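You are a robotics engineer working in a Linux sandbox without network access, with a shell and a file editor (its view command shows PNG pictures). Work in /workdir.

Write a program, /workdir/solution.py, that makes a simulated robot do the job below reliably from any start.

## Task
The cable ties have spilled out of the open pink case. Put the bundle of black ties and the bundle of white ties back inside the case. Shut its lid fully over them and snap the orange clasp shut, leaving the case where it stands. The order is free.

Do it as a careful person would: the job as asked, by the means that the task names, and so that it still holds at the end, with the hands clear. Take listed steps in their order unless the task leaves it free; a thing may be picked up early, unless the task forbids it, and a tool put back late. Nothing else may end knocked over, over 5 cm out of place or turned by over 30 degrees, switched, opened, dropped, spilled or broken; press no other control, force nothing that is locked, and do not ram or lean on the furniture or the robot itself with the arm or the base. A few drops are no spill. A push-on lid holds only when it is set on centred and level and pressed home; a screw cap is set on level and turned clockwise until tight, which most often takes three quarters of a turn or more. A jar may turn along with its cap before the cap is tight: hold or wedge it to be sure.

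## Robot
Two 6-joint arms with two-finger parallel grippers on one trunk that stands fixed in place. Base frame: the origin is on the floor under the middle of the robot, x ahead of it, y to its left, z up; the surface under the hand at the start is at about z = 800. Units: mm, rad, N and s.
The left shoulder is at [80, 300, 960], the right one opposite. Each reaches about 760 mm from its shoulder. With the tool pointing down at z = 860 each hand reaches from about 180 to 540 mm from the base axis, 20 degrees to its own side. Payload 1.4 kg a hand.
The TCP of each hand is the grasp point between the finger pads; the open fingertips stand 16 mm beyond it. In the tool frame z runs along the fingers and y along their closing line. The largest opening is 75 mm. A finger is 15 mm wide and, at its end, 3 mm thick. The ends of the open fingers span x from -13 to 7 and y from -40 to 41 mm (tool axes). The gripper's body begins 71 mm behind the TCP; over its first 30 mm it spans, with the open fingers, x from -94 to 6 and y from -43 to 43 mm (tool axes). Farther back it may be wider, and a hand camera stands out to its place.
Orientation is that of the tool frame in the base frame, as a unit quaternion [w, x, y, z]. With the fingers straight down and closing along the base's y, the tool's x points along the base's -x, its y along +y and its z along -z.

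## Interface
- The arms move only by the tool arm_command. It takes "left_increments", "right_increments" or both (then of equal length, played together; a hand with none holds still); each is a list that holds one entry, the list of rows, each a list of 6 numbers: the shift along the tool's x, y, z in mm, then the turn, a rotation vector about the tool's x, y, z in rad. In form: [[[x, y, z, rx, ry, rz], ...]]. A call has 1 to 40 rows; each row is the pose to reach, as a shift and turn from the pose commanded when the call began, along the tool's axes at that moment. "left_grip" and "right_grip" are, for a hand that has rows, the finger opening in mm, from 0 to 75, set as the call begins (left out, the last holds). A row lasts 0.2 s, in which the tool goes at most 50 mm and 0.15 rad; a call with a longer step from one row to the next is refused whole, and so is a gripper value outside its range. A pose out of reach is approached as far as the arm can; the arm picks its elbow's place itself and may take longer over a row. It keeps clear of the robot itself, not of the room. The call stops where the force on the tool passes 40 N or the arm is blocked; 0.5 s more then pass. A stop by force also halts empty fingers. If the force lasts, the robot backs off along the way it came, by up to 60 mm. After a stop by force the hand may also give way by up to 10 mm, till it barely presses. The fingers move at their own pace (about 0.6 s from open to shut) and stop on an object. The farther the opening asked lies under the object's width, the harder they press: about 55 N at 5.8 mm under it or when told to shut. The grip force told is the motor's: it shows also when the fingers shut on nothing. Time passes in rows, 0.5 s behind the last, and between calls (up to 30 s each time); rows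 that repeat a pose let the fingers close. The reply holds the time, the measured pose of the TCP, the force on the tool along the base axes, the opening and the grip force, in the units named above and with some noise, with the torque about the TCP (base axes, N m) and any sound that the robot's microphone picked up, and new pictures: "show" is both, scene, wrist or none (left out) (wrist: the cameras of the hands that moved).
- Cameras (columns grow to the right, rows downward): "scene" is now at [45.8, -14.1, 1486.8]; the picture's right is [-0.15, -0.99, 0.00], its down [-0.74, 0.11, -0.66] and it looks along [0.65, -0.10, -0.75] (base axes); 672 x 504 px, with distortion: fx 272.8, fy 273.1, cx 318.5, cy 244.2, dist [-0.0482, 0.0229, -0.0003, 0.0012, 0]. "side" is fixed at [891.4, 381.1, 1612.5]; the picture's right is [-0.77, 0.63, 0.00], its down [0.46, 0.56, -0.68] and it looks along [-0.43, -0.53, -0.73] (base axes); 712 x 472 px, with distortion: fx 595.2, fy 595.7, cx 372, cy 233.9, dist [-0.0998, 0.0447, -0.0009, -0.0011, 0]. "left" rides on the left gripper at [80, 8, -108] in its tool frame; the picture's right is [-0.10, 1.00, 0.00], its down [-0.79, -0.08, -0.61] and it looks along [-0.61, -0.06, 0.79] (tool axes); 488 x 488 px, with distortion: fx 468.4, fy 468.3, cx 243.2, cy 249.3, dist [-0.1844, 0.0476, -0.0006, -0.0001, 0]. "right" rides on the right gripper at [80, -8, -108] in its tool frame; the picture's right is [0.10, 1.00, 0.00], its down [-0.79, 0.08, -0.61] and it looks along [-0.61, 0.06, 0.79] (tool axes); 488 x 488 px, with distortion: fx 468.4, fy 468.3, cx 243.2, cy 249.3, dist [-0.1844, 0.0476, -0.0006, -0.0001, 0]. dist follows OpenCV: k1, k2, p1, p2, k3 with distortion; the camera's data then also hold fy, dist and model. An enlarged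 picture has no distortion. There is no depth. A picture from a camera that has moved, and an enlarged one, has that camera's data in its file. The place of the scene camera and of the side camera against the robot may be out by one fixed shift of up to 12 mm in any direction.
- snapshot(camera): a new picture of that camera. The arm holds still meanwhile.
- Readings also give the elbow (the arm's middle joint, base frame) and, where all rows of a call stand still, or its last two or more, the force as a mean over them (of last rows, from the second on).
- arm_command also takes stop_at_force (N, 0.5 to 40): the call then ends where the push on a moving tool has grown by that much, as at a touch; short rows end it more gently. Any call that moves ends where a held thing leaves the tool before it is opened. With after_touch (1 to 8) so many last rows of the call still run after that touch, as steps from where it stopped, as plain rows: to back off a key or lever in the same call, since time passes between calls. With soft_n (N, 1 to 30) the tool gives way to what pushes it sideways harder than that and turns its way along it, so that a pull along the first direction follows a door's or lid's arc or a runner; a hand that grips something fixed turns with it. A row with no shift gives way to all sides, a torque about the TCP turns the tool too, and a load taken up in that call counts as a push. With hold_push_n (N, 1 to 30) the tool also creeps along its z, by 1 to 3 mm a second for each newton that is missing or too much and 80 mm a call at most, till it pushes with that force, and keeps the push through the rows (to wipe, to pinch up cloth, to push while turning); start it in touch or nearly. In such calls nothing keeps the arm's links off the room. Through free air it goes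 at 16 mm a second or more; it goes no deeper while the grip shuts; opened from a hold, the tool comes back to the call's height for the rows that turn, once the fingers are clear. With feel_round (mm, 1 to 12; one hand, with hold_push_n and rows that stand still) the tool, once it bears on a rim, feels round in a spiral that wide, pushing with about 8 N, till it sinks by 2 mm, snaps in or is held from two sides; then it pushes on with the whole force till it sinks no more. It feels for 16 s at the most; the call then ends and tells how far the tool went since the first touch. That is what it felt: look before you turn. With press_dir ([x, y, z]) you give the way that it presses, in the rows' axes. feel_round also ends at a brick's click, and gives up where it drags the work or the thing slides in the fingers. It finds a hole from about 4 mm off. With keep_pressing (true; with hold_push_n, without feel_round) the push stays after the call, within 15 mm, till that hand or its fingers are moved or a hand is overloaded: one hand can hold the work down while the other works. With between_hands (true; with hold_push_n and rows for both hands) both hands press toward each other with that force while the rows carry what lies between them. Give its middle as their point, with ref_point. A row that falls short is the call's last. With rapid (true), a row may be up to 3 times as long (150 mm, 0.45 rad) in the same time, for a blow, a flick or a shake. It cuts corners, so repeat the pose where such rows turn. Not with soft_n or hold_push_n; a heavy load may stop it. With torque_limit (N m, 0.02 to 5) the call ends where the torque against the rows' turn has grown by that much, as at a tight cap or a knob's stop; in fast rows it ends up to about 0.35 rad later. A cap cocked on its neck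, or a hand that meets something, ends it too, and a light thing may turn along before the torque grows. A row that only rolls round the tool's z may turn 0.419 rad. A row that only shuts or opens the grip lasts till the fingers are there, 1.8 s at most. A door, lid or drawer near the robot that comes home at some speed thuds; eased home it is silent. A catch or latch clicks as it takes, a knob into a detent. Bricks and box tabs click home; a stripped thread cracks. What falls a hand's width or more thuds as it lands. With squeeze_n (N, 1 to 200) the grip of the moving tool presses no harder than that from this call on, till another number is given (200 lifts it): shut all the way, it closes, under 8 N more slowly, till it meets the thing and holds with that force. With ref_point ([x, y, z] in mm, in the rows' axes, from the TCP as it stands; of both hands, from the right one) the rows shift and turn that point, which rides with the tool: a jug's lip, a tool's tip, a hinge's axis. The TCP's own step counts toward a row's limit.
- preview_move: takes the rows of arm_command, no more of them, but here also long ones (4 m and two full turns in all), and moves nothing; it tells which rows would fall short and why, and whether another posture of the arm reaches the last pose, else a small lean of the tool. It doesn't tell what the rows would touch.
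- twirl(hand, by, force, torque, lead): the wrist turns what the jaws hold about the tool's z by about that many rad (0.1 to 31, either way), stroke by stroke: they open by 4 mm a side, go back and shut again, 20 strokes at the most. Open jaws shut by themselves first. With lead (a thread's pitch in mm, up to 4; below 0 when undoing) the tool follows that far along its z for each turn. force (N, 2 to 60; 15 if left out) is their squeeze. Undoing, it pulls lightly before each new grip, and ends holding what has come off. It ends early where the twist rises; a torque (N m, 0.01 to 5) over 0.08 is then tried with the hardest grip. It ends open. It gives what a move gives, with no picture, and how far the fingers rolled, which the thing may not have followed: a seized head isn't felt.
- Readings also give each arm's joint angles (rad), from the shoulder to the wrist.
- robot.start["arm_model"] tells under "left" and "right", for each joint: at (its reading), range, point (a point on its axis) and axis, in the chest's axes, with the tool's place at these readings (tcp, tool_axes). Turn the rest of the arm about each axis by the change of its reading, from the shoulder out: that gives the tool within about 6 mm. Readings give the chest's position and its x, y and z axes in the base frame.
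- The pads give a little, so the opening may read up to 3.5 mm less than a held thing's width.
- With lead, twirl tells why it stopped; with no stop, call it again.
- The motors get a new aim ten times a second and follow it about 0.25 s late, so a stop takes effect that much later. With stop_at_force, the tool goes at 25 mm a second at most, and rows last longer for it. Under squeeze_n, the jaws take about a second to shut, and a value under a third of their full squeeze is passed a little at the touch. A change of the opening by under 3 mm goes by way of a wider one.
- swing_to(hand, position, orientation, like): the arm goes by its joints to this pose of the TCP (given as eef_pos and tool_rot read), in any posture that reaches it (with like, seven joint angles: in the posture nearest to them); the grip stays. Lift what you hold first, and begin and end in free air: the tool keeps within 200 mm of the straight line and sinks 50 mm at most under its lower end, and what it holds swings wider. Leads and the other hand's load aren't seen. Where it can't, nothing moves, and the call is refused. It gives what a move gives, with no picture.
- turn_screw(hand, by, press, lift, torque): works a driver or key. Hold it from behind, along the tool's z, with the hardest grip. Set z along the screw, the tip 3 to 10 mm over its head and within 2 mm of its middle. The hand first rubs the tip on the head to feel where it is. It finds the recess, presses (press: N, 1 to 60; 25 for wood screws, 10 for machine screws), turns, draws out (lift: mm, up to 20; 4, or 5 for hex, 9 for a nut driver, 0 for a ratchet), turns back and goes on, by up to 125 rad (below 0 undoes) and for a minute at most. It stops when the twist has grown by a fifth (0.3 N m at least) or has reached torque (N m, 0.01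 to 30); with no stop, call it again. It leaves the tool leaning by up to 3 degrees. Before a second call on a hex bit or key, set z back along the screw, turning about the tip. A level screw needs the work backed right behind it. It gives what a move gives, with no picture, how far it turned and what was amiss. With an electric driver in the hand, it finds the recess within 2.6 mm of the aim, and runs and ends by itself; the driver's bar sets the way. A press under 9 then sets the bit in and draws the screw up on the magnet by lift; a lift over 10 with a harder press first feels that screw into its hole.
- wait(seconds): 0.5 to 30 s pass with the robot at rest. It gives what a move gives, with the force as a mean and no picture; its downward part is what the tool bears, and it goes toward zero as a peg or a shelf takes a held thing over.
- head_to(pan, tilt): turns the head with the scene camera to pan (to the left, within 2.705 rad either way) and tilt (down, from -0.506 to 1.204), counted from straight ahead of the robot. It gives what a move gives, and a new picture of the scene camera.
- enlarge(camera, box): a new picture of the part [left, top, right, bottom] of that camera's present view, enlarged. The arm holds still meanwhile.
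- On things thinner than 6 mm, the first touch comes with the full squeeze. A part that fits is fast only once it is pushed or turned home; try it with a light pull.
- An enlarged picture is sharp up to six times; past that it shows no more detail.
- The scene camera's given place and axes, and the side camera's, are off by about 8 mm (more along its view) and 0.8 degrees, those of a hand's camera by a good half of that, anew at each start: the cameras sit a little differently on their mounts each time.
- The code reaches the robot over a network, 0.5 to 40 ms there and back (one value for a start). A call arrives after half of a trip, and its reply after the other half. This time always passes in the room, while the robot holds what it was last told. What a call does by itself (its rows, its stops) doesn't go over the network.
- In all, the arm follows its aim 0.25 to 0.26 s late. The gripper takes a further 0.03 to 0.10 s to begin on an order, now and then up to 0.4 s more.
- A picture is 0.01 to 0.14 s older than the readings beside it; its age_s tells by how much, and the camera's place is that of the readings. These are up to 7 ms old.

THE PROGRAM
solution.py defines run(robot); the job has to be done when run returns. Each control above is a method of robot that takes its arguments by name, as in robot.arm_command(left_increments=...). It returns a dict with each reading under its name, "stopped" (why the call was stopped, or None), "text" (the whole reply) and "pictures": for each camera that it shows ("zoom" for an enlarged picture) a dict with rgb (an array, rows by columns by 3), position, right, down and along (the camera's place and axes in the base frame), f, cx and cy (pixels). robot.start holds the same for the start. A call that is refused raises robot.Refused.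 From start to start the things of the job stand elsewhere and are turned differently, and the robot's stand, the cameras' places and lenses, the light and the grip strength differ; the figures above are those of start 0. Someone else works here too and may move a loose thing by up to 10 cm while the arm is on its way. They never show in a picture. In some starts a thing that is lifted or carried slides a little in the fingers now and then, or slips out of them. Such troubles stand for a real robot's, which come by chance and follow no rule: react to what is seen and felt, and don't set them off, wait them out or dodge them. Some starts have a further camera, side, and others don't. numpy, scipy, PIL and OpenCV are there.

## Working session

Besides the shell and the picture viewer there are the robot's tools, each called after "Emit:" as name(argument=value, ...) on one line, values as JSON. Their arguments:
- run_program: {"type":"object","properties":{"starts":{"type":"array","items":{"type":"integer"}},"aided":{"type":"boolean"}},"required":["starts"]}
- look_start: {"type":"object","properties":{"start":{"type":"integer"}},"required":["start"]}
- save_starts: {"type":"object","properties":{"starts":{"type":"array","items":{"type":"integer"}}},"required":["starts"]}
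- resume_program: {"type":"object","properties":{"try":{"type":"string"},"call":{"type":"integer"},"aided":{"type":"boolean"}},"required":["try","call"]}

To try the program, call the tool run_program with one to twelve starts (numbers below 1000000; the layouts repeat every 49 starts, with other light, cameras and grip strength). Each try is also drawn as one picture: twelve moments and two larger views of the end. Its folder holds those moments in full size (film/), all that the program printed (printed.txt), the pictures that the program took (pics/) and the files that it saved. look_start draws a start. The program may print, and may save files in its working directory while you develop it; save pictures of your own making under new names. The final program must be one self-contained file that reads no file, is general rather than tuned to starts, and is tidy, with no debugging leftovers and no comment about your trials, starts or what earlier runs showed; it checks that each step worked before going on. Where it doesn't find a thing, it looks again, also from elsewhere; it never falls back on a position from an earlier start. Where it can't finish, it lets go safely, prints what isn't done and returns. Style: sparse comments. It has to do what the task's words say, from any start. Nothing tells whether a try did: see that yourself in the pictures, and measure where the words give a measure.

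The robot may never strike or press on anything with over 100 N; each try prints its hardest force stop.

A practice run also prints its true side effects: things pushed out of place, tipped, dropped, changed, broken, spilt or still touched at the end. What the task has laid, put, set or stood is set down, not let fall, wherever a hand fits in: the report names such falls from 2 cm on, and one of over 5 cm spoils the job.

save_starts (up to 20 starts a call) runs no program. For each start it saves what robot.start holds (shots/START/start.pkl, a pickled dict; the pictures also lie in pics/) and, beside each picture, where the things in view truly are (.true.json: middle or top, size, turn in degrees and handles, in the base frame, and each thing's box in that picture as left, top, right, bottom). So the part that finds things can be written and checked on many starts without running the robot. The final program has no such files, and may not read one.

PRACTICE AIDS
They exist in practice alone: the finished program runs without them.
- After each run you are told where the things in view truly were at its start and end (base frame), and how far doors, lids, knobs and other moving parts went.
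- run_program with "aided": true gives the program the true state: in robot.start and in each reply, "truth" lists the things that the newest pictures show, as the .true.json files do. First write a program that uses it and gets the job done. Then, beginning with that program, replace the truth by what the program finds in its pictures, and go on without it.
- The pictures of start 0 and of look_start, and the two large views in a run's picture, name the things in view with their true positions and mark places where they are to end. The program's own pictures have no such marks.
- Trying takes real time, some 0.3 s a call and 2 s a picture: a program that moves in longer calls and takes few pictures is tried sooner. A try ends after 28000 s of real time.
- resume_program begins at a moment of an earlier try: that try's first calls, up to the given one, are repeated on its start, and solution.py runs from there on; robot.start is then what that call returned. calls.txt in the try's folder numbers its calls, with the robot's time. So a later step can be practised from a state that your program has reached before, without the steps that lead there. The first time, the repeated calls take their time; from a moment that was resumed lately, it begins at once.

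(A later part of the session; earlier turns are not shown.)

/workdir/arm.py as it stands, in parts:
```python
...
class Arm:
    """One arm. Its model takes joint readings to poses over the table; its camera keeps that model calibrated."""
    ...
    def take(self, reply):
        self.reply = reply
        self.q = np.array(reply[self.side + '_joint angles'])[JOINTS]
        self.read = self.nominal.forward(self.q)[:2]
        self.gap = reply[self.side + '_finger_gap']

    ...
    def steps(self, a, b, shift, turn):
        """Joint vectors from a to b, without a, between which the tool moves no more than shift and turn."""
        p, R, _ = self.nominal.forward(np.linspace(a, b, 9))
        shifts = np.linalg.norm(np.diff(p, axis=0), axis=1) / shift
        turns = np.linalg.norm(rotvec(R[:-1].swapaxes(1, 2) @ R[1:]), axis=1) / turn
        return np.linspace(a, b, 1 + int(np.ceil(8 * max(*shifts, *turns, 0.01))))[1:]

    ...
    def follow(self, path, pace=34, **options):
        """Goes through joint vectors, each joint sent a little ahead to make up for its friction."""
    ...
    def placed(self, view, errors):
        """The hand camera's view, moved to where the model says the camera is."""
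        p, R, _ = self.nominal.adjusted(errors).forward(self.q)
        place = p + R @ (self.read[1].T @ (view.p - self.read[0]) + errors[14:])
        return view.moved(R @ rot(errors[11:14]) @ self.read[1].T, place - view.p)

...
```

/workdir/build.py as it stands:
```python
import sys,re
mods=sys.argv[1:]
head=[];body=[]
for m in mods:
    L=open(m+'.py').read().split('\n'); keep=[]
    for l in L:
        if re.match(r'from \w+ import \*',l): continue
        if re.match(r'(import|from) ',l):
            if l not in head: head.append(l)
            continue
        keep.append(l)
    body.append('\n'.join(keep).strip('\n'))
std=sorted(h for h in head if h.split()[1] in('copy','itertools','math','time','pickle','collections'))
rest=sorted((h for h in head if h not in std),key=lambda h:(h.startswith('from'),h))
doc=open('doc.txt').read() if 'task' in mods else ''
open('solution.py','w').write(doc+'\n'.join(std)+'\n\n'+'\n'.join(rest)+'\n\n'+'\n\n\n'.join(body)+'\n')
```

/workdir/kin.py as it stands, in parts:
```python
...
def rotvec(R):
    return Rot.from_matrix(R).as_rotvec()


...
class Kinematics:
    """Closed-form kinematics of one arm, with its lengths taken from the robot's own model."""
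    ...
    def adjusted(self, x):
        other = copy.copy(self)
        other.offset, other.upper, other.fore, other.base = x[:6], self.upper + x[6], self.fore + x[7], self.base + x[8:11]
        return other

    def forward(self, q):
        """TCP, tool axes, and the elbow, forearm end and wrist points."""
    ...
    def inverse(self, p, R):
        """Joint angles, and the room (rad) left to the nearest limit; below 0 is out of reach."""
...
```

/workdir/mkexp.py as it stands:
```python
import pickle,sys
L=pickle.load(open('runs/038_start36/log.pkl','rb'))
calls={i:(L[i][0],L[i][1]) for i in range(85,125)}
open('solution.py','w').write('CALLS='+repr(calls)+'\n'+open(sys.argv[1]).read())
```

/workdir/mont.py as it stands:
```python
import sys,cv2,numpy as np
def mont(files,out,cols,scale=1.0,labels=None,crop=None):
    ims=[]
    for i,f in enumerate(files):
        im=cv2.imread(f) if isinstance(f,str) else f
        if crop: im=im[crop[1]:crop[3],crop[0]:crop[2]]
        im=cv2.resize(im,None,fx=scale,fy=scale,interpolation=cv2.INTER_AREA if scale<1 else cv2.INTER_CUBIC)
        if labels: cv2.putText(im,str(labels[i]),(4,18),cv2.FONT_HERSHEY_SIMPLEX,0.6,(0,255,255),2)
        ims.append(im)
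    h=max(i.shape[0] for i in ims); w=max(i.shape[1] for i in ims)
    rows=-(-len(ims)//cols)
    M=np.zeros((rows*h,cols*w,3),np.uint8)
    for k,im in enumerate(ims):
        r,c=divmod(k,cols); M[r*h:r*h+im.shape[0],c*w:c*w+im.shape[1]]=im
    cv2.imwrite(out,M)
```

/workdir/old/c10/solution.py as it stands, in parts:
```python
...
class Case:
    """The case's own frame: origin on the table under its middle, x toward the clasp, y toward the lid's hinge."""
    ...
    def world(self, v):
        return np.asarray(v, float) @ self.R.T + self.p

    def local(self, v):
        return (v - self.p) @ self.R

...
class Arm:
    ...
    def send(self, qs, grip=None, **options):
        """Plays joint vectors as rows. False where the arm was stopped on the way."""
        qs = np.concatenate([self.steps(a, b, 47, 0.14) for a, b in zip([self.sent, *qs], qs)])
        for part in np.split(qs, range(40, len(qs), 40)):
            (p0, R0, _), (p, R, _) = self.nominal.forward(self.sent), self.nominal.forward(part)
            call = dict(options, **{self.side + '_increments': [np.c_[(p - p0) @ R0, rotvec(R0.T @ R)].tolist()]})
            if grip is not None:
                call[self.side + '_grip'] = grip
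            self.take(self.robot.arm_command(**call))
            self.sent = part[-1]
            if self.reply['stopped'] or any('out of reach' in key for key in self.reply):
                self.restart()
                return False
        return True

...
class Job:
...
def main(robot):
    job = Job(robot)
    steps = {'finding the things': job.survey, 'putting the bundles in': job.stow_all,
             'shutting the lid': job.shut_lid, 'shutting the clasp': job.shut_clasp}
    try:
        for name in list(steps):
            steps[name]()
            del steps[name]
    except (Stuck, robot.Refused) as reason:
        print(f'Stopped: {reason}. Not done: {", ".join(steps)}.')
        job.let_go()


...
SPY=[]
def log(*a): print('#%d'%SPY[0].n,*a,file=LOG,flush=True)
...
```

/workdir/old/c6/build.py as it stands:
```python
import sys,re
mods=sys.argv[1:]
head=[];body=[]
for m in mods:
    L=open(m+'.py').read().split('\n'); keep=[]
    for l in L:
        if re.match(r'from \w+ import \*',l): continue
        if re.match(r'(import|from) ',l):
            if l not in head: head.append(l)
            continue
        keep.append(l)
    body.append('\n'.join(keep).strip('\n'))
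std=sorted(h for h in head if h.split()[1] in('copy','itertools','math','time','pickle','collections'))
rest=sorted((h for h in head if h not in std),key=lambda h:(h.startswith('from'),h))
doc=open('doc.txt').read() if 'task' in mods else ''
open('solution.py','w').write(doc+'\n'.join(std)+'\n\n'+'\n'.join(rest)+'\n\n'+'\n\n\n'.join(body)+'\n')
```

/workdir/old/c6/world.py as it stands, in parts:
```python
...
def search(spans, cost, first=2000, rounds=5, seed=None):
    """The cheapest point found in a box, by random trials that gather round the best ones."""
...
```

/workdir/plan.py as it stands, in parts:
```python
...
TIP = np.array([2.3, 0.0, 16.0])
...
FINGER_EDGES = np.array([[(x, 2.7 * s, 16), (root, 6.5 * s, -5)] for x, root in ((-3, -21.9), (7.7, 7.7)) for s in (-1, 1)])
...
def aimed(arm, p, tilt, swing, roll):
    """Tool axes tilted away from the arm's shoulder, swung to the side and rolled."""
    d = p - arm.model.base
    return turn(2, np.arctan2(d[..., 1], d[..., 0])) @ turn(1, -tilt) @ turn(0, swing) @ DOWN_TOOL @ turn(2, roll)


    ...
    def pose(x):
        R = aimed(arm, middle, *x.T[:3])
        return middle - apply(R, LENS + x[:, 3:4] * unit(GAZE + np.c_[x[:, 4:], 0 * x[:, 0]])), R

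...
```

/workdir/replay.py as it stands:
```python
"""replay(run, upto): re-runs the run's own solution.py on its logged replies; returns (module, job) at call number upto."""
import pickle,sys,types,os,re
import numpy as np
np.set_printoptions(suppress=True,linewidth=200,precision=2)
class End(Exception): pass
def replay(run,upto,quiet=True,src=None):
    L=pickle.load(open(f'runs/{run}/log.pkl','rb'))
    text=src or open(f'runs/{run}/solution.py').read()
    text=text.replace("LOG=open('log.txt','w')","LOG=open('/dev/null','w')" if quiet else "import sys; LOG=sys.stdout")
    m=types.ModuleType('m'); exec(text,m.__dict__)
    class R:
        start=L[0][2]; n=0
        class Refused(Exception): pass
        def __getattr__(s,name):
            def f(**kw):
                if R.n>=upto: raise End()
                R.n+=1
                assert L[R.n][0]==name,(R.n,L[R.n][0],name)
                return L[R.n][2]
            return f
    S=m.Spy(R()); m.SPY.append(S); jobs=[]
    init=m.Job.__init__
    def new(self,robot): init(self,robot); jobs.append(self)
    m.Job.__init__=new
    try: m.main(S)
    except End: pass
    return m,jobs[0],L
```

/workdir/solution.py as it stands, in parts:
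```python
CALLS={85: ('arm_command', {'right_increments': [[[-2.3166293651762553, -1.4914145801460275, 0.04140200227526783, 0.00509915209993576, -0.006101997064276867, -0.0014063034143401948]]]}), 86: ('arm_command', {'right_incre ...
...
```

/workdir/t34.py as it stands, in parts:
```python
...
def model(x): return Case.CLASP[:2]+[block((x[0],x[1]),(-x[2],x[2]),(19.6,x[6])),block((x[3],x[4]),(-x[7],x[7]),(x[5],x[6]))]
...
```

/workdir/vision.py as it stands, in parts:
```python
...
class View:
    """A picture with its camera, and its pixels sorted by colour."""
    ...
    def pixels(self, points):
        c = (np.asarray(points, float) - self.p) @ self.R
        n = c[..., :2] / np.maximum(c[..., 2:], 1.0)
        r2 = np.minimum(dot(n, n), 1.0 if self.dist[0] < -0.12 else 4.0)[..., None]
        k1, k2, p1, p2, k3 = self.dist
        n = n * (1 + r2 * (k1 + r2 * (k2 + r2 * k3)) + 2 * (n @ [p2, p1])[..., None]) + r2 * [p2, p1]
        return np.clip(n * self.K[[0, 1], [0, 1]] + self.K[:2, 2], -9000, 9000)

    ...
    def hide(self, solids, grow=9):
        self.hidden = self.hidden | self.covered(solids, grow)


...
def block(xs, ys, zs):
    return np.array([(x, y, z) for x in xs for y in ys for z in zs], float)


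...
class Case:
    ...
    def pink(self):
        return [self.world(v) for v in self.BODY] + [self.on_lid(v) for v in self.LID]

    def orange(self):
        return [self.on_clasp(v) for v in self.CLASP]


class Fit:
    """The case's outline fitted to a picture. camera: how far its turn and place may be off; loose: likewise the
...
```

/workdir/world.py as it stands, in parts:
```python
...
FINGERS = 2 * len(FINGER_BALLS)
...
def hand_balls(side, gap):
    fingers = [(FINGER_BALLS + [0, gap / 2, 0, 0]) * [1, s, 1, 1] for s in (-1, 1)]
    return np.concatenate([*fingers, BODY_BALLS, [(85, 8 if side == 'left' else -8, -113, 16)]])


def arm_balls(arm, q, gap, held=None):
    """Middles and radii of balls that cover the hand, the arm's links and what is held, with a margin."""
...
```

```bash
cd /workdir && cat > t65.py <<'E'
from replay import *
import sys,time
t=time.time()
run,upto=sys.argv[1],int(sys.argv[2])
src=open(f'runs/{run}/solution.py').read()
src=src.replace("            self.sent = part[-1]\n","            self.sent = part[-1]\n            REC.append((SPY[0].n,self.side,self.pose(self.aim),self.pose(),self.errors.copy(),self.q.copy(),self.aim.copy(),copy.copy(JOB[0].world.case)))\n").replace("SPY=[]","SPY=[];REC=[];JOB=[]").replace("    job = Job(robot)\n","    job = Job(robot); JOB.append(job)\n")
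m,job,L=replay(run,upto,src=src)
out=[(n,s,a,b,e,q,aim,c and (c.p,c.yaw,c.lid,c.clasp)) for n,s,a,b,e,q,aim,c in m.REC]
pickle.dump(out,open(f'v/rec_{run}.pkl','wb'))
print(time.time()-t)
E
OMP_NUM_THREADS=1 python3 t65.py 038_start36 130; cat > t66.py <<'E'
import pickle,sys,numpy as np
from plan import *
np.set_printoptions(suppress=True,linewidth=220,precision=1)
run=sys.argv[1]
L=pickle.load(open(f'runs/{run}/log.pkl','rb'))
for n,s,a,b,e,q,aim,c in pickle.load(open(f'v/rec_{run}.pkl','rb')):
    if int(sys.argv[2])<=n<=int(sys.argv[3]):
        case=Case(c[0],*c[1:]); T={t['name']:t for t in L[n][2]['truth']}
        print(n,s[0],'aim',case.local(a[0]+a[1]@TIP),'is',case.local(b[0]+b[1]@TIP),'z',b[1][:,2].round(2)*10,'q',np.degrees(q).round(),'case',T['pink case']['centre'][:2],T['orange case clasp']['now'],'F',L[n][2][s+'_contact_force'], 'err',np.degrees(e[:6]),e[6:11] if n%10==0 else '')
E
python3 t66.py 038_start36 82 124
```

```text
110.91805076599121
82 r aim [-17.8   0.   93.7] is [-17.5  -1.   96.3] z [ 6.8  3.3 -6.6] q [ 27.  65.  36.  34.  89. -51.] case [653.0, -20.0] 70.0 F [-12.3, -6.1, -1.4] err [ 0.5 -0.1 -0.3 -3.   2.5  0.8] 
83 r aim [-17.8   0.   63.7] is [-17.3   1.3  64.6] z [ 6.8  3.3 -6.6] q [ 27.  64.  44.  27.  89. -51.] case [653.0, -20.0] 70.0 F [-10.9, -5.9, 0.8] err [ 0.5 -0.1 -0.3 -3.   2.5  0.8] 
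84 r aim [-17.8   0.   51.7] is [-16.8   1.6  51. ] z [ 6.7  3.2 -6.7] q [ 27.  65.  45.  25.  89. -51.] case [653.0, -20.0] 70.0 F [-2.5, -0.6, 0.7] err [ 0.5 -0.1 -0.3 -3.   2.5  0.8] 
85 r aim [-17.8   0.   51.7] is [-16.9  -0.2  49.7] z [ 6.7  3.2 -6.7] q [ 27.  66.  44.  25.  89. -51.] case [653.0, -20.0] 70.0 F [-7.4, -4.5, 0.6] err [ 0.5 -0.1 -0.3 -3.   2.5  0.8] 
86 r aim [-11.8   3.8  32.4] is [-18.7  -1.7  49. ] z [ 6.8  3.3 -6.6] q [ 27.  66.  45.  24.  89. -51.] case [653.0, -20.0] 70.0 F [-4.2, -2.3, 3.5] err [ 0.5 -0.1 -0.3 -3.   2.5  0.8] 
87 l aim [ 149.7 -111.4  185.6] is [ 150.9 -111.6  183.9] z [ 6.7 -0.9 -7.4] q [ 32.  13. 103.  22. 106. -98.] case [653.0, -20.0] 70.0 F [1.3, 0.3, 2.1] err [-0.4  0.7 -0.4  1.4 -0.4 -3.5] 
90 l aim [149.2  -0.9  41.6] is [149.4  -1.8  44.5] z [ 6.6 -3.9 -6.4] q [ 40.  31. 115. -17.  97. -73.] case [653.0, -20.0] 70.0 F [-5.2, 4.2, 2.2] err [-0.4  0.8 -0.5  1.5 -0.4 -3.5] [  2.    3.8 -10.2   1.6   0.3]
91 l aim [138.1   3.2  16.2] is [137.1   2.7  19.5] z [ 6.6 -4.  -6.4] q [ 40.  36. 112. -20.  97. -73.] case [653.0, -20.0] 70.0 F [-3.7, 3.2, 2.0] err [-0.4  0.8 -0.5  1.5 -0.4 -3.5] 
92 l aim [138.1   3.2  16.2] is [137.2   3.5  16.5] z [ 6.6 -4.  -6.4] q [ 40.  37. 112. -21.  97. -73.] case [653.0, -20.0] 70.0 F [-4.9, 2.9, 3.2] err [-0.4  0.8 -0.5  1.5 -0.4 -3.5] 
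93 l aim [133.4   5.    5.4] is [132.3   6.3   9.4] z [ 6.6 -4.  -6.4] q [ 40.  39. 111. -22.  97. -73.] case [658.0, -22.0] 70.0 F [-2.6, 2.1, 2.7] err [-0.4  0.8 -0.5  1.5 -0.4 -3.5] 
94 l aim [133.4   5.    5.4] is [131.5   6.6   8.5] z [ 6.6 -4.  -6.3] q [ 40.  39. 111. -23.  97. -73.] case [659.0, -22.0] 70.0 F [-4.4, 4.1, 1.6] err [-0.4  0.8 -0.5  1.5 -0.4 -3.5] 
95 l aim [119.    5.6  33.9] is [121.6   4.9  26.8] z [ 6.4 -3.9 -6.6] q [ 39.  38. 107. -15.  96. -73.] case [665.0, -24.0] 23.9 F [4.2, -3.7, -1.3] err [-0.4  0.8 -0.5  1.5 -0.4 -3.5] 
96 l aim [137.2  -1.   63.3] is [138.5  -1.1  58.7] z [ 6.5 -3.9 -6.5] q [ 39.  30. 111. -12.  96. -73.] case [665.0, -24.0] 23.9 F [2.3, -2.6, -1.9] err [-0.4  0.8 -0.5  1.5 -0.4 -3.5] 
97 l aim [ 144.8 -122.   178.1] is [ 143.9 -120.7  178.3] z [ 5.5 -0.8 -8.3] q [ 30.  19.  90.  36. 102. -94.] case [665.0, -24.0] 23.9 F [-7.8, 3.9, -3.0] err [-0.4  0.8 -0.5  1.5 -0.4 -3.5] 
100 l aim [140.8  -1.   63.4] is [139.9  -1.1  65.8] z [ 6.1 -3.6 -7. ] q [ 39.  32. 106.  -5.  96. -92.] case [665.0, -24.0] 24.0 F [-5.3, 3.7, 1.7] err [-0.4  0.7 -0.3  1.3 -0.4 -3.5] [  2.7   3.9 -11.1   1.8   0.3]
101 l aim [130.8   2.9  37.6] is [131.1   3.1  39. ] z [ 6.1 -3.6 -7.1] q [ 39.  37. 105.  -8.  96. -92.] case [665.0, -24.0] 24.0 F [-4.9, 2.9, 1.4] err [-0.4  0.7 -0.3  1.3 -0.4 -3.5] 
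102 l aim [126.5   4.5  26.5] is [125.9   6.3  31. ] z [ 6.2 -3.6 -7. ] q [ 39.  39. 104. -10.  96. -92.] case [672.0, -26.0] 34.1 F [-5.0, 3.3, 2.3] err [-0.4  0.7 -0.3  1.3 -0.4 -3.5] 
103 l aim [126.5   4.5  26.5] is [126.1   6.6  28. ] z [ 6.2 -3.6 -7. ] q [ 39.  39. 104. -10.  96. -92.] case [673.0, -26.0] 41.6 F [-5.0, 2.2, 1.8] err [-0.4  0.7 -0.3  1.3 -0.4 -3.5] 
104 l aim [120.1   4.6  32.8] is [122.7   4.   25.6] z [ 6.  -3.5 -7.1] q [ 39.  40. 102.  -8.  96. -92.] case [686.0, -28.0] 49.0 F [5.0, -2.5, -2.0] err [-0.4  0.7 -0.3  1.3 -0.4 -3.5] 
105 l aim [136.9  -1.5  62.6] is [138.5  -1.1  57.6] z [ 6.1 -3.6 -7.1] q [ 39.  33. 106.  -5.  96. -92.] case [686.0, -28.0] 49.0 F [2.9, -2.8, -2.8] err [-0.4  0.7 -0.3  1.3 -0.4 -3.5] 
106 l aim [ 129.4 -116.8  145.4] is [ 129.2 -115.   146.7] z [ 6.7 -2.4 -7. ] q [  27.   18.  109.    6.   96. -108.] case [686.0, -28.0] 49.0 F [-1.9, 3.1, -2.6] err [-0.4  0.7 -0.3  1.3 -0.4 -3.5] 
109 l aim [148.  -13.   49.6] is [149.7 -12.5  49.3] z [ 7.4 -4.2 -5.2] q [ 39.  37. 116. -33.  98. -91.] case [686.0, -28.0] 49.0 F [-1.6, 1.8, 3.2] err [-0.4  0.5  0.4  0.8 -0.4 -3.5] 
110 l aim [135.2  -8.1  25.1] is [136.4  -8.2  24.4] z [ 7.4 -4.1 -5.3] q [ 38.  43. 112. -35.  98. -91.] case [686.0, -28.0] 49.0 F [-3.8, 2.8, 2.4] err [-0.4  0.5  0.4  0.8 -0.4 -3.5] [  4.2   4.1 -12.4   2.2   0.6]
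111 l aim [129.8  -6.   14.6] is [132.3  -5.9  11.8] z [ 7.4 -4.1 -5.4] q [ 38.  45. 111. -35.  98. -91.] case [690.0, -29.0] 70.0 F [-4.9, 2.4, 1.8] err [-0.4  0.5  0.4  0.8 -0.4 -3.5] 
112 l aim [129.8  -6.   14.6] is [132.   -5.8  12.2] z [ 7.4 -4.1 -5.4] q [ 38.  45. 111. -35.  98. -91.] case [691.0, -29.0] 69.5 F [-3.8, 2.6, 1.2] err [-0.4  0.5  0.4  0.8 -0.4 -3.5] 
113 l aim [119.3   3.3  31.7] is [119.8   4.8  28.9] z [ 7.4 -4.2 -5.3] q [ 39.  45. 106. -30.  98. -91.] case [708.0, -35.0] 56.6 F [5.2, -2.8, -2.5] err [-0.4  0.5  0.4  0.8 -0.4 -3.5] 
114 l aim [137.9  -2.2  64. ] is [136.9  -1.   63.8] z [ 7.4 -4.2 -5.2] q [ 39.  37. 112. -28.  98. -91.] case [708.0, -35.0] 56.6 F [4.8, -2.9, -2.4] err [-0.4  0.5  0.4  0.8 -0.4 -3.5] 
115 l aim [ 116.  -129.9  185.1] is [ 114.3 -130.9  187.1] z [ 5.8 -1.8 -8. ] q [  25.   26.   81.   34.   95. -106.] case [708.0, -35.0] 56.6 F [-0.4, 0.1, 0.1] err [-0.4  0.5  0.4  0.8 -0.4 -3.5] 
118 l aim [149.1   9.2  46.9] is [149.8  11.3  46.9] z [ 9.2  0.5 -3.9] q [ 42.  45. 107. -33. 131. 115.] case [708.0, -35.0] 56.7 F [-3.1, 2.9, 2.6] err [-0.4  0.4  0.7  0.7 -0.5 -3.6] 
119 l aim [133.8   6.8  23.5] is [134.3   8.2  25. ] z [ 9.2  0.6 -3.9] q [ 41.  50. 103. -35. 130. 114.] case [708.0, -35.0] 56.7 F [-2.7, 1.0, 5.0] err [-0.4  0.4  0.7  0.7 -0.5 -3.6] 
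120 l aim [133.8   6.8  23.5] is [133.4   7.4  24.1] z [ 9.2  0.6 -3.9] q [ 41.  50. 103. -35. 130. 114.] case [708.0, -35.0] 56.7 F [-5.4, 4.4, 4.4] err [-0.4  0.4  0.7  0.7 -0.5 -3.6] [  5.    4.1 -13.1   2.7   0.6]
121 l aim [127.2   5.8  13.5] is [128.    9.4  16.1] z [ 9.2  0.5 -3.9] q [ 40.  52. 102. -36. 129. 114.] case [715.0, -34.0] 70.0 F [-4.8, 2.6, 3.2] err [-0.4  0.4  0.7  0.7 -0.5 -3.6] 
122 l aim [127.2   5.8  13.5] is [127.    8.9  15.7] z [ 9.2  0.5 -3.8] q [ 40.  53. 102. -37. 129. 114.] case [716.0, -34.0] 70.0 F [-3.2, 0.8, 5.2] err [-0.4  0.4  0.7  0.7 -0.5 -3.6] 
123 l aim [117.5  -2.8  33.9] is [118.1  -5.4  26.1] z [ 9.1  0.6 -4. ] q [ 38.  50. 101. -33. 128. 112.] case [734.0, -31.0] 64.7 F [3.5, -2.8, -2.7] err [-0.4  0.4  0.7  0.7 -0.5 -3.6] 
124 l aim [139.9  -2.   59.7] is [138.8  -2.5  57.1] z [ 9.2  0.6 -3.9] q [ 40.  44. 107. -33. 129. 114.] case [734.0, -31.0] 64.7 F [4.9, -4.3, -3.7] err [-0.4  0.4  0.7  0.7 -0.5 -3.6] 
```

```bash
cd /workdir && cat > e14.txt <<'E'
import pickle
def run(robot):
    out={}
    for i in range(90,105):
        name,kw=CALLS[i]
        o=getattr(robot,name)(**kw)
        if i in (90,92,93,100,101,102):
            out[i]=(robot.wait(seconds=1),robot.snapshot(camera='left'))
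        T={t['name']:t for t in o.get('truth',[])}
        print(i,o.get('left_eef_pos'),T.get('pink case',{}).get('centre'),T.get('orange case clasp',{}).get('now'))
    pickle.dump(out,open('out.pkl','wb'))
E
python3 mkexp.py e14.txt
```

```text
(no output)
```

Emit:
resume_program(try="038_start36", call=89, aided=true)

```text
start 36: the program ran to its end; ended at 279 s after 27 calls; force stops 0; side effects: tie case lid is still touched; picture: runs/040_start36/film.png
truly, at the start (base frame, mm): black cable tie bundle middle [465.0, 74.0, 806.0], turned -123.0 degrees; pink case middle [653.0, -21.0, 818.0], turned 169.0 degrees; white cable tie bundle middle [696.0, 135.0, 806.0], turned -49.0 degrees; pink case lid middle [637.0, -102.0, 889.0], turned to 110.0 degrees (shut 0.0, open 110.0); orange case clasp middle [542.0, 0.0, 815.0], turned to 70.0 degrees (shut 0.0, open 70.0); wound stator middle [375.0, -322.0, 824.0], turned 179.0 degrees; green pen middle [342.0, 339.0, 804.0], turned -110.0 degrees; wound stator middle [419.0, -321.0, 861.0], turned -88.0 degrees; wound stator middle [335.0, -414.0, 824.0], turned -88.0 degrees; wound stator middle [379.0, -414.0, 861.0], turned 179.0 degrees; wound stator middle [420.0, -229.0, 824.0], turned 178.0 degrees; wound stator middle [463.0, -322.0, 898.0], turned -180.0 degrees; wound stator middle [422.0, -413.0, 898.0], turned 179.0 degrees; wound stator middle [463.0, -322.0, 824.0], turned 179.0 degrees; wound stator middle [464.0, -230.0, 861.0], turned -92.0 degrees; wound stator middle [466.0, -415.0, 935.0], turned 178.0 degrees
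truly, at the end (base frame, mm): pink case middle [686.0, -28.0, 818.0], turned 171.0 degrees; pink case lid middle [686.0, -27.0, 841.0], turned to -0.0 degrees (shut 0.0, open 110.0); orange case clasp middle [576.0, -11.0, 820.0], turned to 49.3 degrees (shut 0.0, open 70.0); wound stator middle [640.0, -229.0, 861.0], turned -179.0 degrees; wound stator middle [684.0, -229.0, 898.0], turned -92.0 degrees; wound stator middle [684.0, -230.0, 824.0], turned -89.0 degrees; wound stator middle [728.0, -229.0, 861.0], turned -92.0 degrees; wound stator middle [596.0, -229.0, 824.0], turned -90.0 degrees; wound stator middle [596.0, -229.0, 898.0], turned -88.0 degrees; wound stator middle [640.0, -230.0, 935.0], turned -179.0 degrees; wound stator middle [728.0, -230.0, 935.0], turned 178.0 degrees; wound stator middle [552.0, -229.0, 861.0], turned 179.0 degrees; wound stator middle [508.0, -230.0, 824.0], turned -89.0 degrees; black-grip vice lever middle [808.0, 150.0, 930.0], turned to 0.0 degrees (shut 0.0, open 100.0); wound stator middle [772.0, -229.0, 898.0], turned 179.0 degrees; wound stator middle [772.0, -230.0, 824.0], turned -90.0 degrees
truly, parts that move: pink case lid turns from 0 (shut) to 110 (open) degrees: 110 at the start, -0 to 110 on the way, -0 at the end; orange case clasp turns from 0 (shut) to 70 (open) degrees: 70 at the start, 17.9 to 70 on the way, 49.3 at the end; black-grip vice lever turns from 0 (shut) to 100 (open) degrees: 0 at the start, 0 to 0 on the way, 0 at the end
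90 [493.6, 14.3, 862.0] [653.0, -21.0, 818.0] 70.0
91 [504.3, 7.9, 836.7] [653.0, -21.0, 818.0] 70.0
92 [504.8, 6.7, 834.4] [653.0, -21.0, 818.0] 70.0
93 [509.6, 3.4, 826.8] [658.0, -22.0, 818.0] 70.0
94 [509.6, 3.5, 826.0] [658.0, -22.0, 818.0] 70.0
95 [520.4, 2.6, 843.9] [663.0, -23.0, 818.0] 17.9
96 [505.0, 11.3, 875.8] [663.0, -23.0, 818.0] 17.9
97 [523.3, 126.5, 995.6] [663.0, -23.0, 818.0] 17.9
98 [523.4, 126.6, 995.8] [663.0, -23.0, 818.0] 17.9
99 None [663.0, -23.0, 818.0] 17.9
100 [515.8, 8.9, 882.7] [663.0, -23.0, 818.0] 18.0
101 [525.9, 3.5, 856.1] [663.0, -23.0, 818.0] 18.0
102 [532.8, -1.4, 854.3] [670.0, -26.0, 818.0] 18.2
103 [533.6, -2.2, 853.8] [671.0, -26.0, 818.0] 19.7
104 [534.2, 1.3, 843.9] [686.0, -28.0, 818.0] 49.3
```

```bash
cd /workdir && cat > t67.py <<'E'
import pickle,sys,numpy as np,cv2
from plan import *
from arm import *
from mont import mont
np.set_printoptions(suppress=True,linewidth=220,precision=1)
L=pickle.load(open('runs/038_start36/log.pkl','rb')); O=pickle.load(open('runs/040_start36/out.pkl','rb'))
REC={r[0]:r for r in pickle.load(open('v/rec_038_start36.pkl','rb'))}
class Rb: start=L[0][2]
arm=Arm(Rb,'left'); ims=[];lab=[]
for i,(w,s) in O.items():
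    n,_,a,b,e,q,aim,c=REC[i]; arm.errors=e; arm.model=arm.nominal.adjusted(e); arm.take(w)
    raw=View(s['pictures']['left']); view=arm.placed(raw,e); case=Case(c[0],*c[1:])
    T={t['name']:t for t in L[i-1][2]['truth']}
    case.clasp=np.radians(70 if i<95 else 18); case.lid=0
    balls,radii=arm_balls(arm,arm.q,arm.gap)
    view.hide(np.split((balls[:FINGERS, None] + block((-1,1),(-1,1),(-1,1)) * radii[:FINGERS, None, None] * 0.6).reshape(-1, 3), 2),5)
    fit=Fit(view,case,(0.06,15),(0,0,0.1,0.3))
    p,R=arm.pose(); tip=p+R@TIP
    true=fit.view.p+fit.view.R@view.R.T@(tip-view.p)
    print(i,fit.good,fit.length,round(fit.share,2),'model',case.local(tip),'seen',case.local(true),'turn',np.degrees(rotvec(fit.view.R@view.R.T)),np.degrees([fit.case.lid,fit.case.clasp]))
    im=s['pictures']['left']['rgb'][...,::-1].copy()
    for v in fit.case.pink()+fit.case.orange(): cv2.polylines(im,[cv2.convexHull(fit.view.pixels(v).astype(np.int32))],True,(0,255,0),1)
    for uv in view.pixels(p+FINGER_EDGES.reshape(-1,3)@R.T): cv2.circle(im,tuple(uv.astype(int)),2,(0,0,255),-1)
    ims.append(im); lab.append(str(i))
mont(ims,'v/pic.png',3,0.9,lab)
E
python3 t67.py
```

```text
90 True 324 0.98 model [149.8  -1.4  45.2] seen [149.7   0.1  49.4] turn [ 0.3 -0.3 -0.2] [ 1.9 70. ]
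92 False 112 0.76 model [137.9   4.4  17. ] seen [135.6  12.   14.9] turn [-4.1 -1.   1.8] [-2.  79.8]
93 False 116 0.82 model [132.9   5.9   8. ] seen [136.7   6.4  12.5] turn [-0.1 -0.1 -0.8] [ 1.6 70.5]
100 True 284 0.88 model [141.1  -1.   65.6] seen [138.2   0.4  66.9] turn [ 0.1 -0.5  1. ] [-0.1 19.3]
101 True 320 0.94 model [131.1   1.8  37.5] seen [128.4   2.5  40.3] turn [ 0.2 -0.4  0.9] [ 0.5 19.1]
102 True 316 0.95 model [122.9   6.7  36.5] seen [127.3   3.7  40. ] turn [ 0.2 -0.4 -0.1] [ 1.2 19.3]
```

View /workdir/v/pic.png

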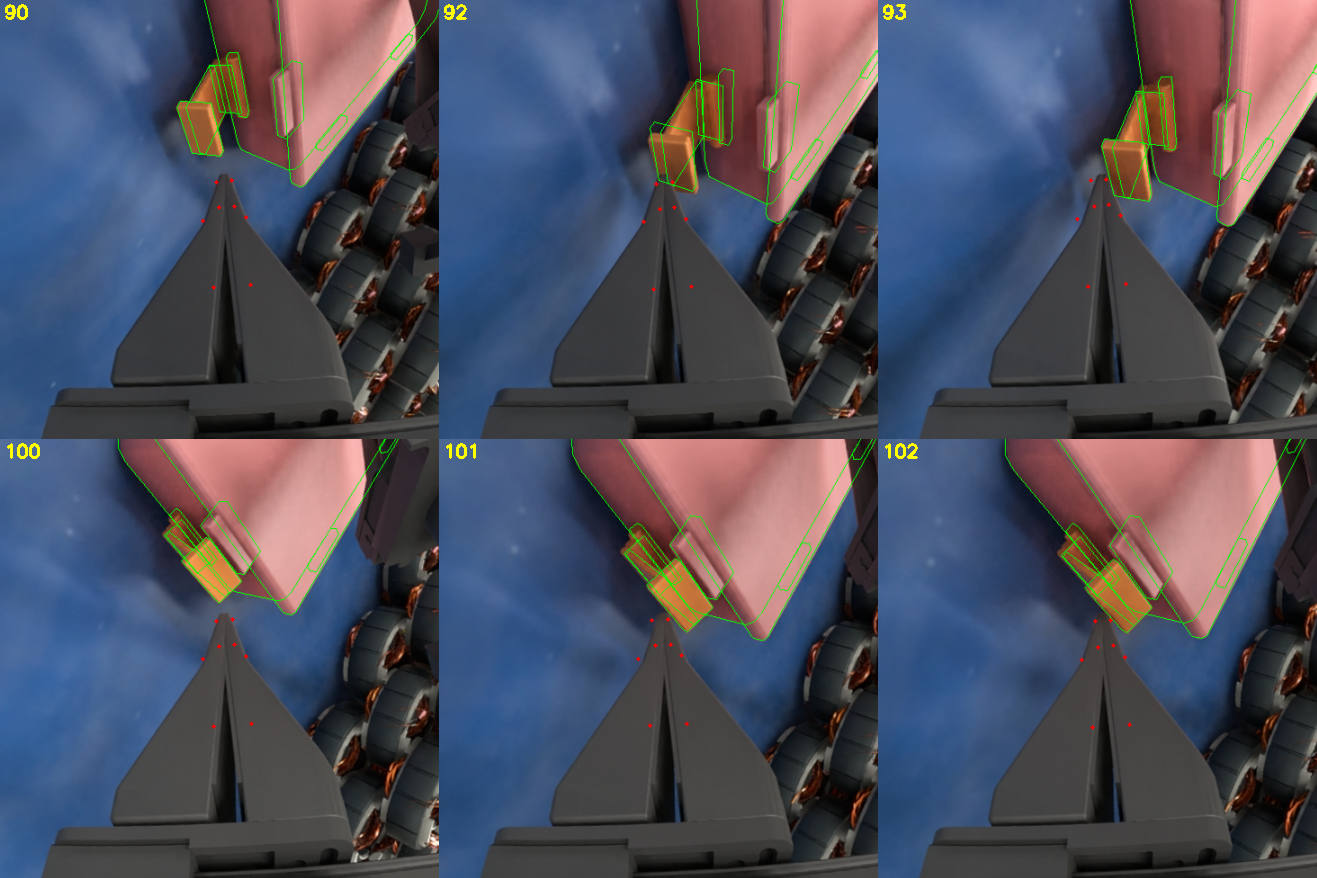

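```bash
cd /workdir && cat > exp13.py <<'E'
import pickle,re
def run(robot):
    rng=np.random.default_rng(1); out=[]
    R_,L_=Arm(robot,'right'),Arm(robot,'left')
    PARKED=np.array([-0.6, -0.3, 1.7, 1.3, np.pi / 2, 0])
    for a in (R_,L_): a.follow([np.r_[a.aim[0],PARKED[1:]],PARKED])
    def goal(arm,lo,hi):
        while True:
            p=rng.uniform(lo,hi); R=aimed(arm,p,*rng.uniform([-0.5,-0.9,-1.9],[1.1,0.9,1.9]))
            q,room=arm.model.inverse(p,R)
            if room>0 and arm_balls(arm,q,75)[0][:,2].min()>815: return q
    def probe(arm,other,q,tag):
        first=arm.aim
        far=arm.steps(first,first+0.4*(q-first),60,0.25)[-8:]
        qs=np.r_[far,np.linspace(far[-1],q,41-len(far))[1:]]
        (p0,R0,_),(p,R,_)=arm.nominal.forward(arm.sent),arm.nominal.forward(qs)
        try: o=robot.preview_move(**{arm.side+'_increments':[np.c_[(p-p0)@R0,rotvec(R0.T@R)].tolist()]})
        except robot.Refused as e: print('refused',e); return
        out.append((tag,arm.side,qs,other.q,other.sent,arm.gap,other.gap,o['text']))
        if len(out)<4: print(o['text'])
    for arm,other,s in ((L_,R_,1),(R_,L_,-1)):
        p=np.array([380,s*120,1020.]); arm.follow([arm.model.inverse(p,aimed(arm,p,0.4,0,0))[0]],grip=0 if s>0 else 75)
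        for k in range(170 if s>0 else 90):
            while True:
                q=goal(arm,[120,-300,830],[380,300,1100])
                if arm_balls(arm,q,75)[0][:-1,0].min()<170: break
            probe(arm,other,q,'body')
        arm.follow([PARKED])
    for k in range(12):
        holder,worker,s=(R_,L_,1) if k<8 else (L_,R_,-1)
        if k==8:
            L_.follow([PARKED]); R_.follow([np.r_[R_.aim[0],PARKED[1:]],PARKED])
        if k in (0,8):
            p=np.array([330,s*330,1050.]); worker.follow([worker.model.inverse(p,aimed(worker,p,0.4,0,0))[0]],grip=0)
        while True:
            q=goal(holder,[380,-100,990],[640,60,1000])
            if arm_balls(holder,q,0)[0][:,2].min()>975: break
        holder.follow([q],grip=0)
        hp=holder.pose()[0]
        for j in range(55):
            probe(worker,holder,goal(worker,hp-[220,170,60],hp+[120,170,130]),'arm')
    pickle.dump((robot.start,out),open('out.pkl','wb'))
E
python3 build.py kin vision arm world plan exp13
```

```text
(no output)
```

Emit:
run_program(starts=[0], aided=true)

```text
start 0: the program ran to its end; ended at 125 s after 942 calls; force stops 0; side effects: none; picture: runs/041_start0/film.png
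truly, at the start (base frame, mm): black cable tie bundle middle [351.0, -72.0, 806.0], turned -103.0 degrees; pink case middle [621.0, -216.0, 818.0], turned -49.0 degrees; white cable tie bundle middle [589.0, -25.0, 806.0], turned -6.0 degrees; pink case lid middle [684.0, -162.0, 889.0], turned to 110.0 degrees (shut 0.0, open 110.0); orange case clasp middle [695.0, -301.0, 815.0], turned to 70.0 degrees (shut 0.0, open 70.0); wound stator middle [420.0, -379.0, 824.0], turned 178.0 degrees; wound stator middle [464.0, -380.0, 861.0], turned -92.0 degrees; wound stator middle [508.0, -379.0, 898.0], turned 179.0 degrees; wound stator middle [508.0, -380.0, 824.0], turned -89.0 degrees; wound stator middle [419.0, -471.0, 861.0], turned -88.0 degrees; wound stator middle [552.0, -379.0, 861.0], turned 179.0 degrees; wound stator middle [552.0, -381.0, 935.0], turned 180.0 degrees; wound stator middle [375.0, -472.0, 824.0], turned 179.0 degrees; wound stator middle [463.0, -472.0, 898.0], turned -180.0 degrees; green pen middle [342.0, 140.0, 804.0], turned -110.0 degrees; wound stator middle [463.0, -472.0, 824.0], turned 179.0 degrees
truly, at the end (base frame, mm): black cable tie bundle middle [351.0, -72.0, 806.0], turned -103.0 degrees; pink case middle [621.0, -216.0, 818.0], turned -49.0 degrees; white cable tie bundle middle [589.0, -25.0, 806.0], turned -6.0 degrees; pink case lid middle [684.0, -162.0, 889.0], turned to 110.0 degrees (shut 0.0, open 110.0); orange case clasp middle [695.0, -301.0, 815.0], turned to 70.0 degrees (shut 0.0, open 70.0); tally book middle [594.0, 106.0, 804.0], turned -172.0 degrees; black-grip vice lever middle [808.0, 0.0, 930.0], turned to 0.0 degrees (shut 0.0, open 100.0); wound stator middle [464.0, -380.0, 861.0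], turned -92.0 degrees; wound stator middle [508.0, -379.0, 898.0], turned 179.0 degrees; wound stator middle [463.0, -472.0, 898.0], turned -180.0 degrees; wound stator middle [420.0, -379.0, 824.0], turned 178.0 degrees; wound stator middle [419.0, -471.0, 861.0], turned -88.0 degrees; wound stator middle [507.0, -471.0, 935.0], turned 179.0 degrees; wound stator middle [552.0, -381.0, 935.0], turned 180.0 degrees; wound stator middle [375.0, -472.0, 824.0], turned 179.0 degrees; wound stator middle [551.0, -471.0, 972.0], turned 179.0 degrees
truly, parts that move: pink case lid turns from 0 (shut) to 110 (open) degrees: 110 at the start, 110 to 110 on the way, 110 at the end; orange case clasp turns from 0 (shut) to 70 (open) degrees: 70 at the start, 70 to 70 on the way, 70 at the end; black-grip vice lever turns from 0 (shut) to 100 (open) degrees: 0 at the start, 0 to 0 on the way, 0 at the end; black-grip vice jaw slides from -14 (shut) to 2 (open) mm: -0 at the start, -0 to -0 on the way, -0 at the end
every row is in reach
every row is in reach
left hand would fall short: row 34, 35, 36, 37, 38, 39, 40 (row 34: the arm would meet the other arm; short by 7.0 mm and 0.017 rad; no clear posture reaches the last pose from here; it does with the tool turned by [-0.105, 0.297, -0.419] rad about the base axes)
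```

```bash
cd /workdir && cat > t68.py <<'E'
import pickle,re,numpy as np,collections
from world import *
np.set_printoptions(suppress=True,linewidth=220,precision=1)
start,out=pickle.load(open('runs/041_start0/out.pkl','rb'))
K={s:Kinematics(start,s) for s in('left','right')}
D=[];cnt=collections.Counter()
for tag,side,qs,oq,osent,gap,ogap,text in out:
    m=re.search(r'\(row (\d+): ([^;]*);',text)
    first=int(re.search(r'row (\d+)',text).group(1))-1 if m else 40
    why=m.group(2) if m else 'free'
    if m and int(m.group(1))-1!=first: why='?'+why
    cnt[tag,why]+=1
    D.append((side,qs,oq,gap,ogap,first,why))
print(cnt)
pickle.dump((K,D),open('v/guard.pkl','wb'))
for side,qs,oq,gap,ogap,first,why in D:
    if 'body' in why:
        q=qs[first]; p,R,J=K[side].forward(q); h=hand_balls(side,gap); b=p+h[:,:3]@R.T
        i=(b[:,0]-h[:,3]).argmin()
        print(side[0],first,'elbow',J[0].round(),'end',J[1].round(),'wrist',J[2].round(),'cam',b[-1].round(),'tcp',p.round(),'minx',i,b[i].round(),h[i,3])
E
python3 t68.py | head -70
```

```text
Counter({('arm', 'free'): 384, ('arm', 'the arm would meet the other arm'): 276, ('body', 'free'): 222, ('body', "the arm would meet the robot's body"): 33, ('body', 'the arm would meet the other arm'): 5})
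l 38 elbow [  90.  268. 1223.] end [ 216.  134. 1052.] wrist [238. 111. 985.] cam [101.  90. 964.] tcp [165.   6. 870.] minx 56 [101.  90. 964.] 16.0
l 35 elbow [ 128.  187. 1199.] end [ 241.   -0. 1072.] wrist [ 253.  -21. 1002.] cam [132.  24. 950.] tcp [171. -80. 863.] minx 56 [132.  24. 950.] 16.0
l 25 elbow [-126.  392. 1094.] end [  94.  283. 1153.] wrist [ 142.  260. 1102.] cam [ 70. 236. 984.] tcp [194. 172. 963.] minx 56 [ 70. 236. 984.] 16.0
l 36 elbow [  83.  235. 1220.] end [ 157.   25. 1103.] wrist [ 166.   -2. 1035.] cam [ 52. -25. 957.] tcp [161. -61. 873.] minx 56 [ 52. -25. 957.] 16.0
l 21 elbow [ -36.  275. 1196.] end [ 205.  337. 1155.] wrist [ 216.  340. 1082.] cam [112. 338. 989.] tcp [218. 267. 926.] minx 56 [112. 338. 989.] 16.0
l 30 elbow [  85.  258. 1222.] end [ 189.   86. 1069.] wrist [ 172.  114. 1003.] cam [ 99. 233. 991.] tcp [206. 247. 898.] minx 56 [ 99. 233. 991.] 16.0
l 35 elbow [  63.  199. 1211.] end [  69.    1. 1055.] wrist [ 69.  -5. 981.] cam [ 204.   26. 1002.] tcp [194.   0. 863.] minx 53 [ 69.  -5. 981.] 34.0
l 27 elbow [  58.  286. 1224.] end [  25.   96. 1062.] wrist [  34.  146. 1008.] cam [172. 131. 992.] tcp [136. 233. 900.] minx 53 [  34.  146. 1007.] 34.0
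l 35 elbow [  73.  216. 1216.] end [ 102.   30. 1049.] wrist [ 110.  -27. 1003.] cam [117.   6. 867.] tcp [220. -90. 885.] minx 53 [ 111.  -27. 1002.] 34.0
l 36 elbow [  68.  347. 1215.] end [  25.   99. 1203.] wrist [  19.   63. 1138.] cam [ 151.  106. 1125.] tcp [ 135.    7. 1025.] minx 53 [  19.   63. 1138.] 34.0
l 21 elbow [  12.  275. 1213.] end [ 225.  385. 1134.] wrist [ 217.  381. 1061.] cam [108. 349. 980.] tcp [215. 272. 927.] minx 56 [108. 349. 980.] 16.0
l 35 elbow [  86.  133. 1178.] end [ 118.  -69. 1031.] wrist [ 127. -127.  986.] cam [  69. -183.  872.] tcp [ 201. -233.  873.] minx 56 [  69. -183.  872.] 16.0
l 31 elbow [  61.  297. 1224.] end [ 145.   84. 1117.] wrist [ 132.  118. 1052.] cam [ 104.  254. 1066.] tcp [210. 248. 972.] minx 56 [ 104.  254. 1066.] 16.0
l 35 elbow [  68.   83. 1136.] end [  76. -163. 1083.] wrist [  76. -168. 1009.] cam [  21. -158.  881.] tcp [ 160. -170.  859.] minx 56 [  21. -158.  881.] 16.0
l 32 elbow [  39.  290. 1221.] end [ 236.  386. 1096.] wrist [ 242.  389. 1022.] cam [138. 324. 954.] tcp [254. 290. 882.] minx 56 [138. 324. 954.] 16.0
l 31 elbow [  62.  292. 1224.] end [ 103.   81. 1092.] wrist [ 107.   61. 1021.] cam [232. 105. 976.] tcp [173.  43. 863.] minx 42 [ 76.  48. 935.] 17.0
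l 37 elbow [ 154.   70. 1093.] end [ 249. -163. 1083.] wrist [ 251. -169. 1009.] cam [ 294. -140.  879.] tcp [ 169. -206.  863.] minx 42 [ 165. -187.  982.] 17.0
l 30 elbow [   6.  438. 1164.] end [  98.  203. 1148.] wrist [ 114.  160. 1091.] cam [108. 230. 970.] tcp [173. 108. 937.] minx 53 [ 115.  159. 1091.] 34.0
r 37 elbow [  70. -285. 1224.] end [ 188. -117. 1078.] wrist [ 207.  -89. 1012.] cam [ 85. -35. 970.] tcp [178.   3. 869.] minx 56 [ 85. -35. 970.] 16.0
r 33 elbow [-110. -377. 1124.] end [ 108. -278. 1205.] wrist [ 133. -267. 1136.] cam [  39. -286. 1034.] tcp [ 164. -282.  968.] minx 56 [  39. -286. 1034.] 16.0
r 36 elbow [  49. -319. 1221.] end [ 160. -126. 1102.] wrist [ 165. -117. 1029.] cam [ 101. -217.  954.] tcp [ 194. -157.  864.] minx 56 [ 101. -217.  954.] 16.0
r 37 elbow [ -35. -394. 1175.] end [ 144. -217. 1155.] wrist [ 146. -215. 1081.] cam [ 117. -337. 1020.] tcp [ 134. -246.  913.] minx 41 [  90. -235.  976.] 9.0
r 32 elbow [  25. -402. 1191.] end [ 107. -164. 1171.] wrist [ 106. -168. 1098.] cam [  93. -302. 1062.] tcp [ 180. -248.  964.] minx 53 [ 106. -168. 1097.] 34.0
r 34 elbow [  97. -118. 1165.] end [ 147.  125. 1119.] wrist [ 147.  125. 1045.] cam [ 46. 139. 950.] tcp [165. 122. 874.] minx 56 [ 46. 139. 950.] 16.0
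r 36 elbow [ 105.  -88. 1136.] end [ 157.  156. 1099.] wrist [ 163.  184. 1031.] cam [ 53. 176. 945.] tcp [155. 234. 867.] minx 56 [ 53. 176. 945.] 16.0
r 36 elbow [  35. -325. 1218.] end [ 193. -166. 1103.] wrist [ 182. -178. 1030.] cam [ 239. -285.  961.] tcp [ 158. -219.  865.] minx 38 [  94. -170.  948.] 9.0
r 34 elbow [  72. -284. 1224.] end [ 199. -110. 1094.] wrist [ 212.  -93. 1023.] cam [  97. -141.  959.] tcp [148. -42. 872.] minx 56 [  97. -141.  959.] 16.0
r 38 elbow [ 103. -203. 1210.] end [ 192.    1. 1091.] wrist [ 205.   31. 1024.] cam [152. -48. 922.] tcp [171.  79. 863.] minx 37 [135.  70. 917.] 8.0
r 32 elbow [ 164. -155. 1171.] end [ 282.    9. 1020.] wrist [301.  35. 953.] cam [164.  18. 974.] tcp [173. 132. 891.] minx 56 [164.  18. 974.] 16.0
r 37 elbow [  53. -303. 1223.] end [ 256. -224. 1095.] wrist [ 249. -227. 1021.] cam [ 147. -138.  989.] tcp [ 196. -182.  864.] minx 56 [ 147. -138.  989.] 16.0
r 38 elbow [  51. -314. 1222.] end [ 161. -146. 1070.] wrist [ 159. -149.  996.] cam [ 183. -287.  993.] tcp [ 221. -241.  864.] minx 53 [ 159. -149.  996.] 34.0
r 35 elbow [  71. -180. 1204.] end [  89.   15. 1045.] wrist [ 85. -29. 986.] cam [ 190. -115. 1021.] tcp [ 159. -148.  886.] minx 38 [  54. -102.  895.] 9.0
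r 36 elbow [  82.  -68. 1116.] end [ 106.  183. 1119.] wrist [ 106.  191. 1046.] cam [ 99.  69. 978.] tcp [160. 158. 886.] minx 53 [ 106.  191. 1046.] 34.0
```

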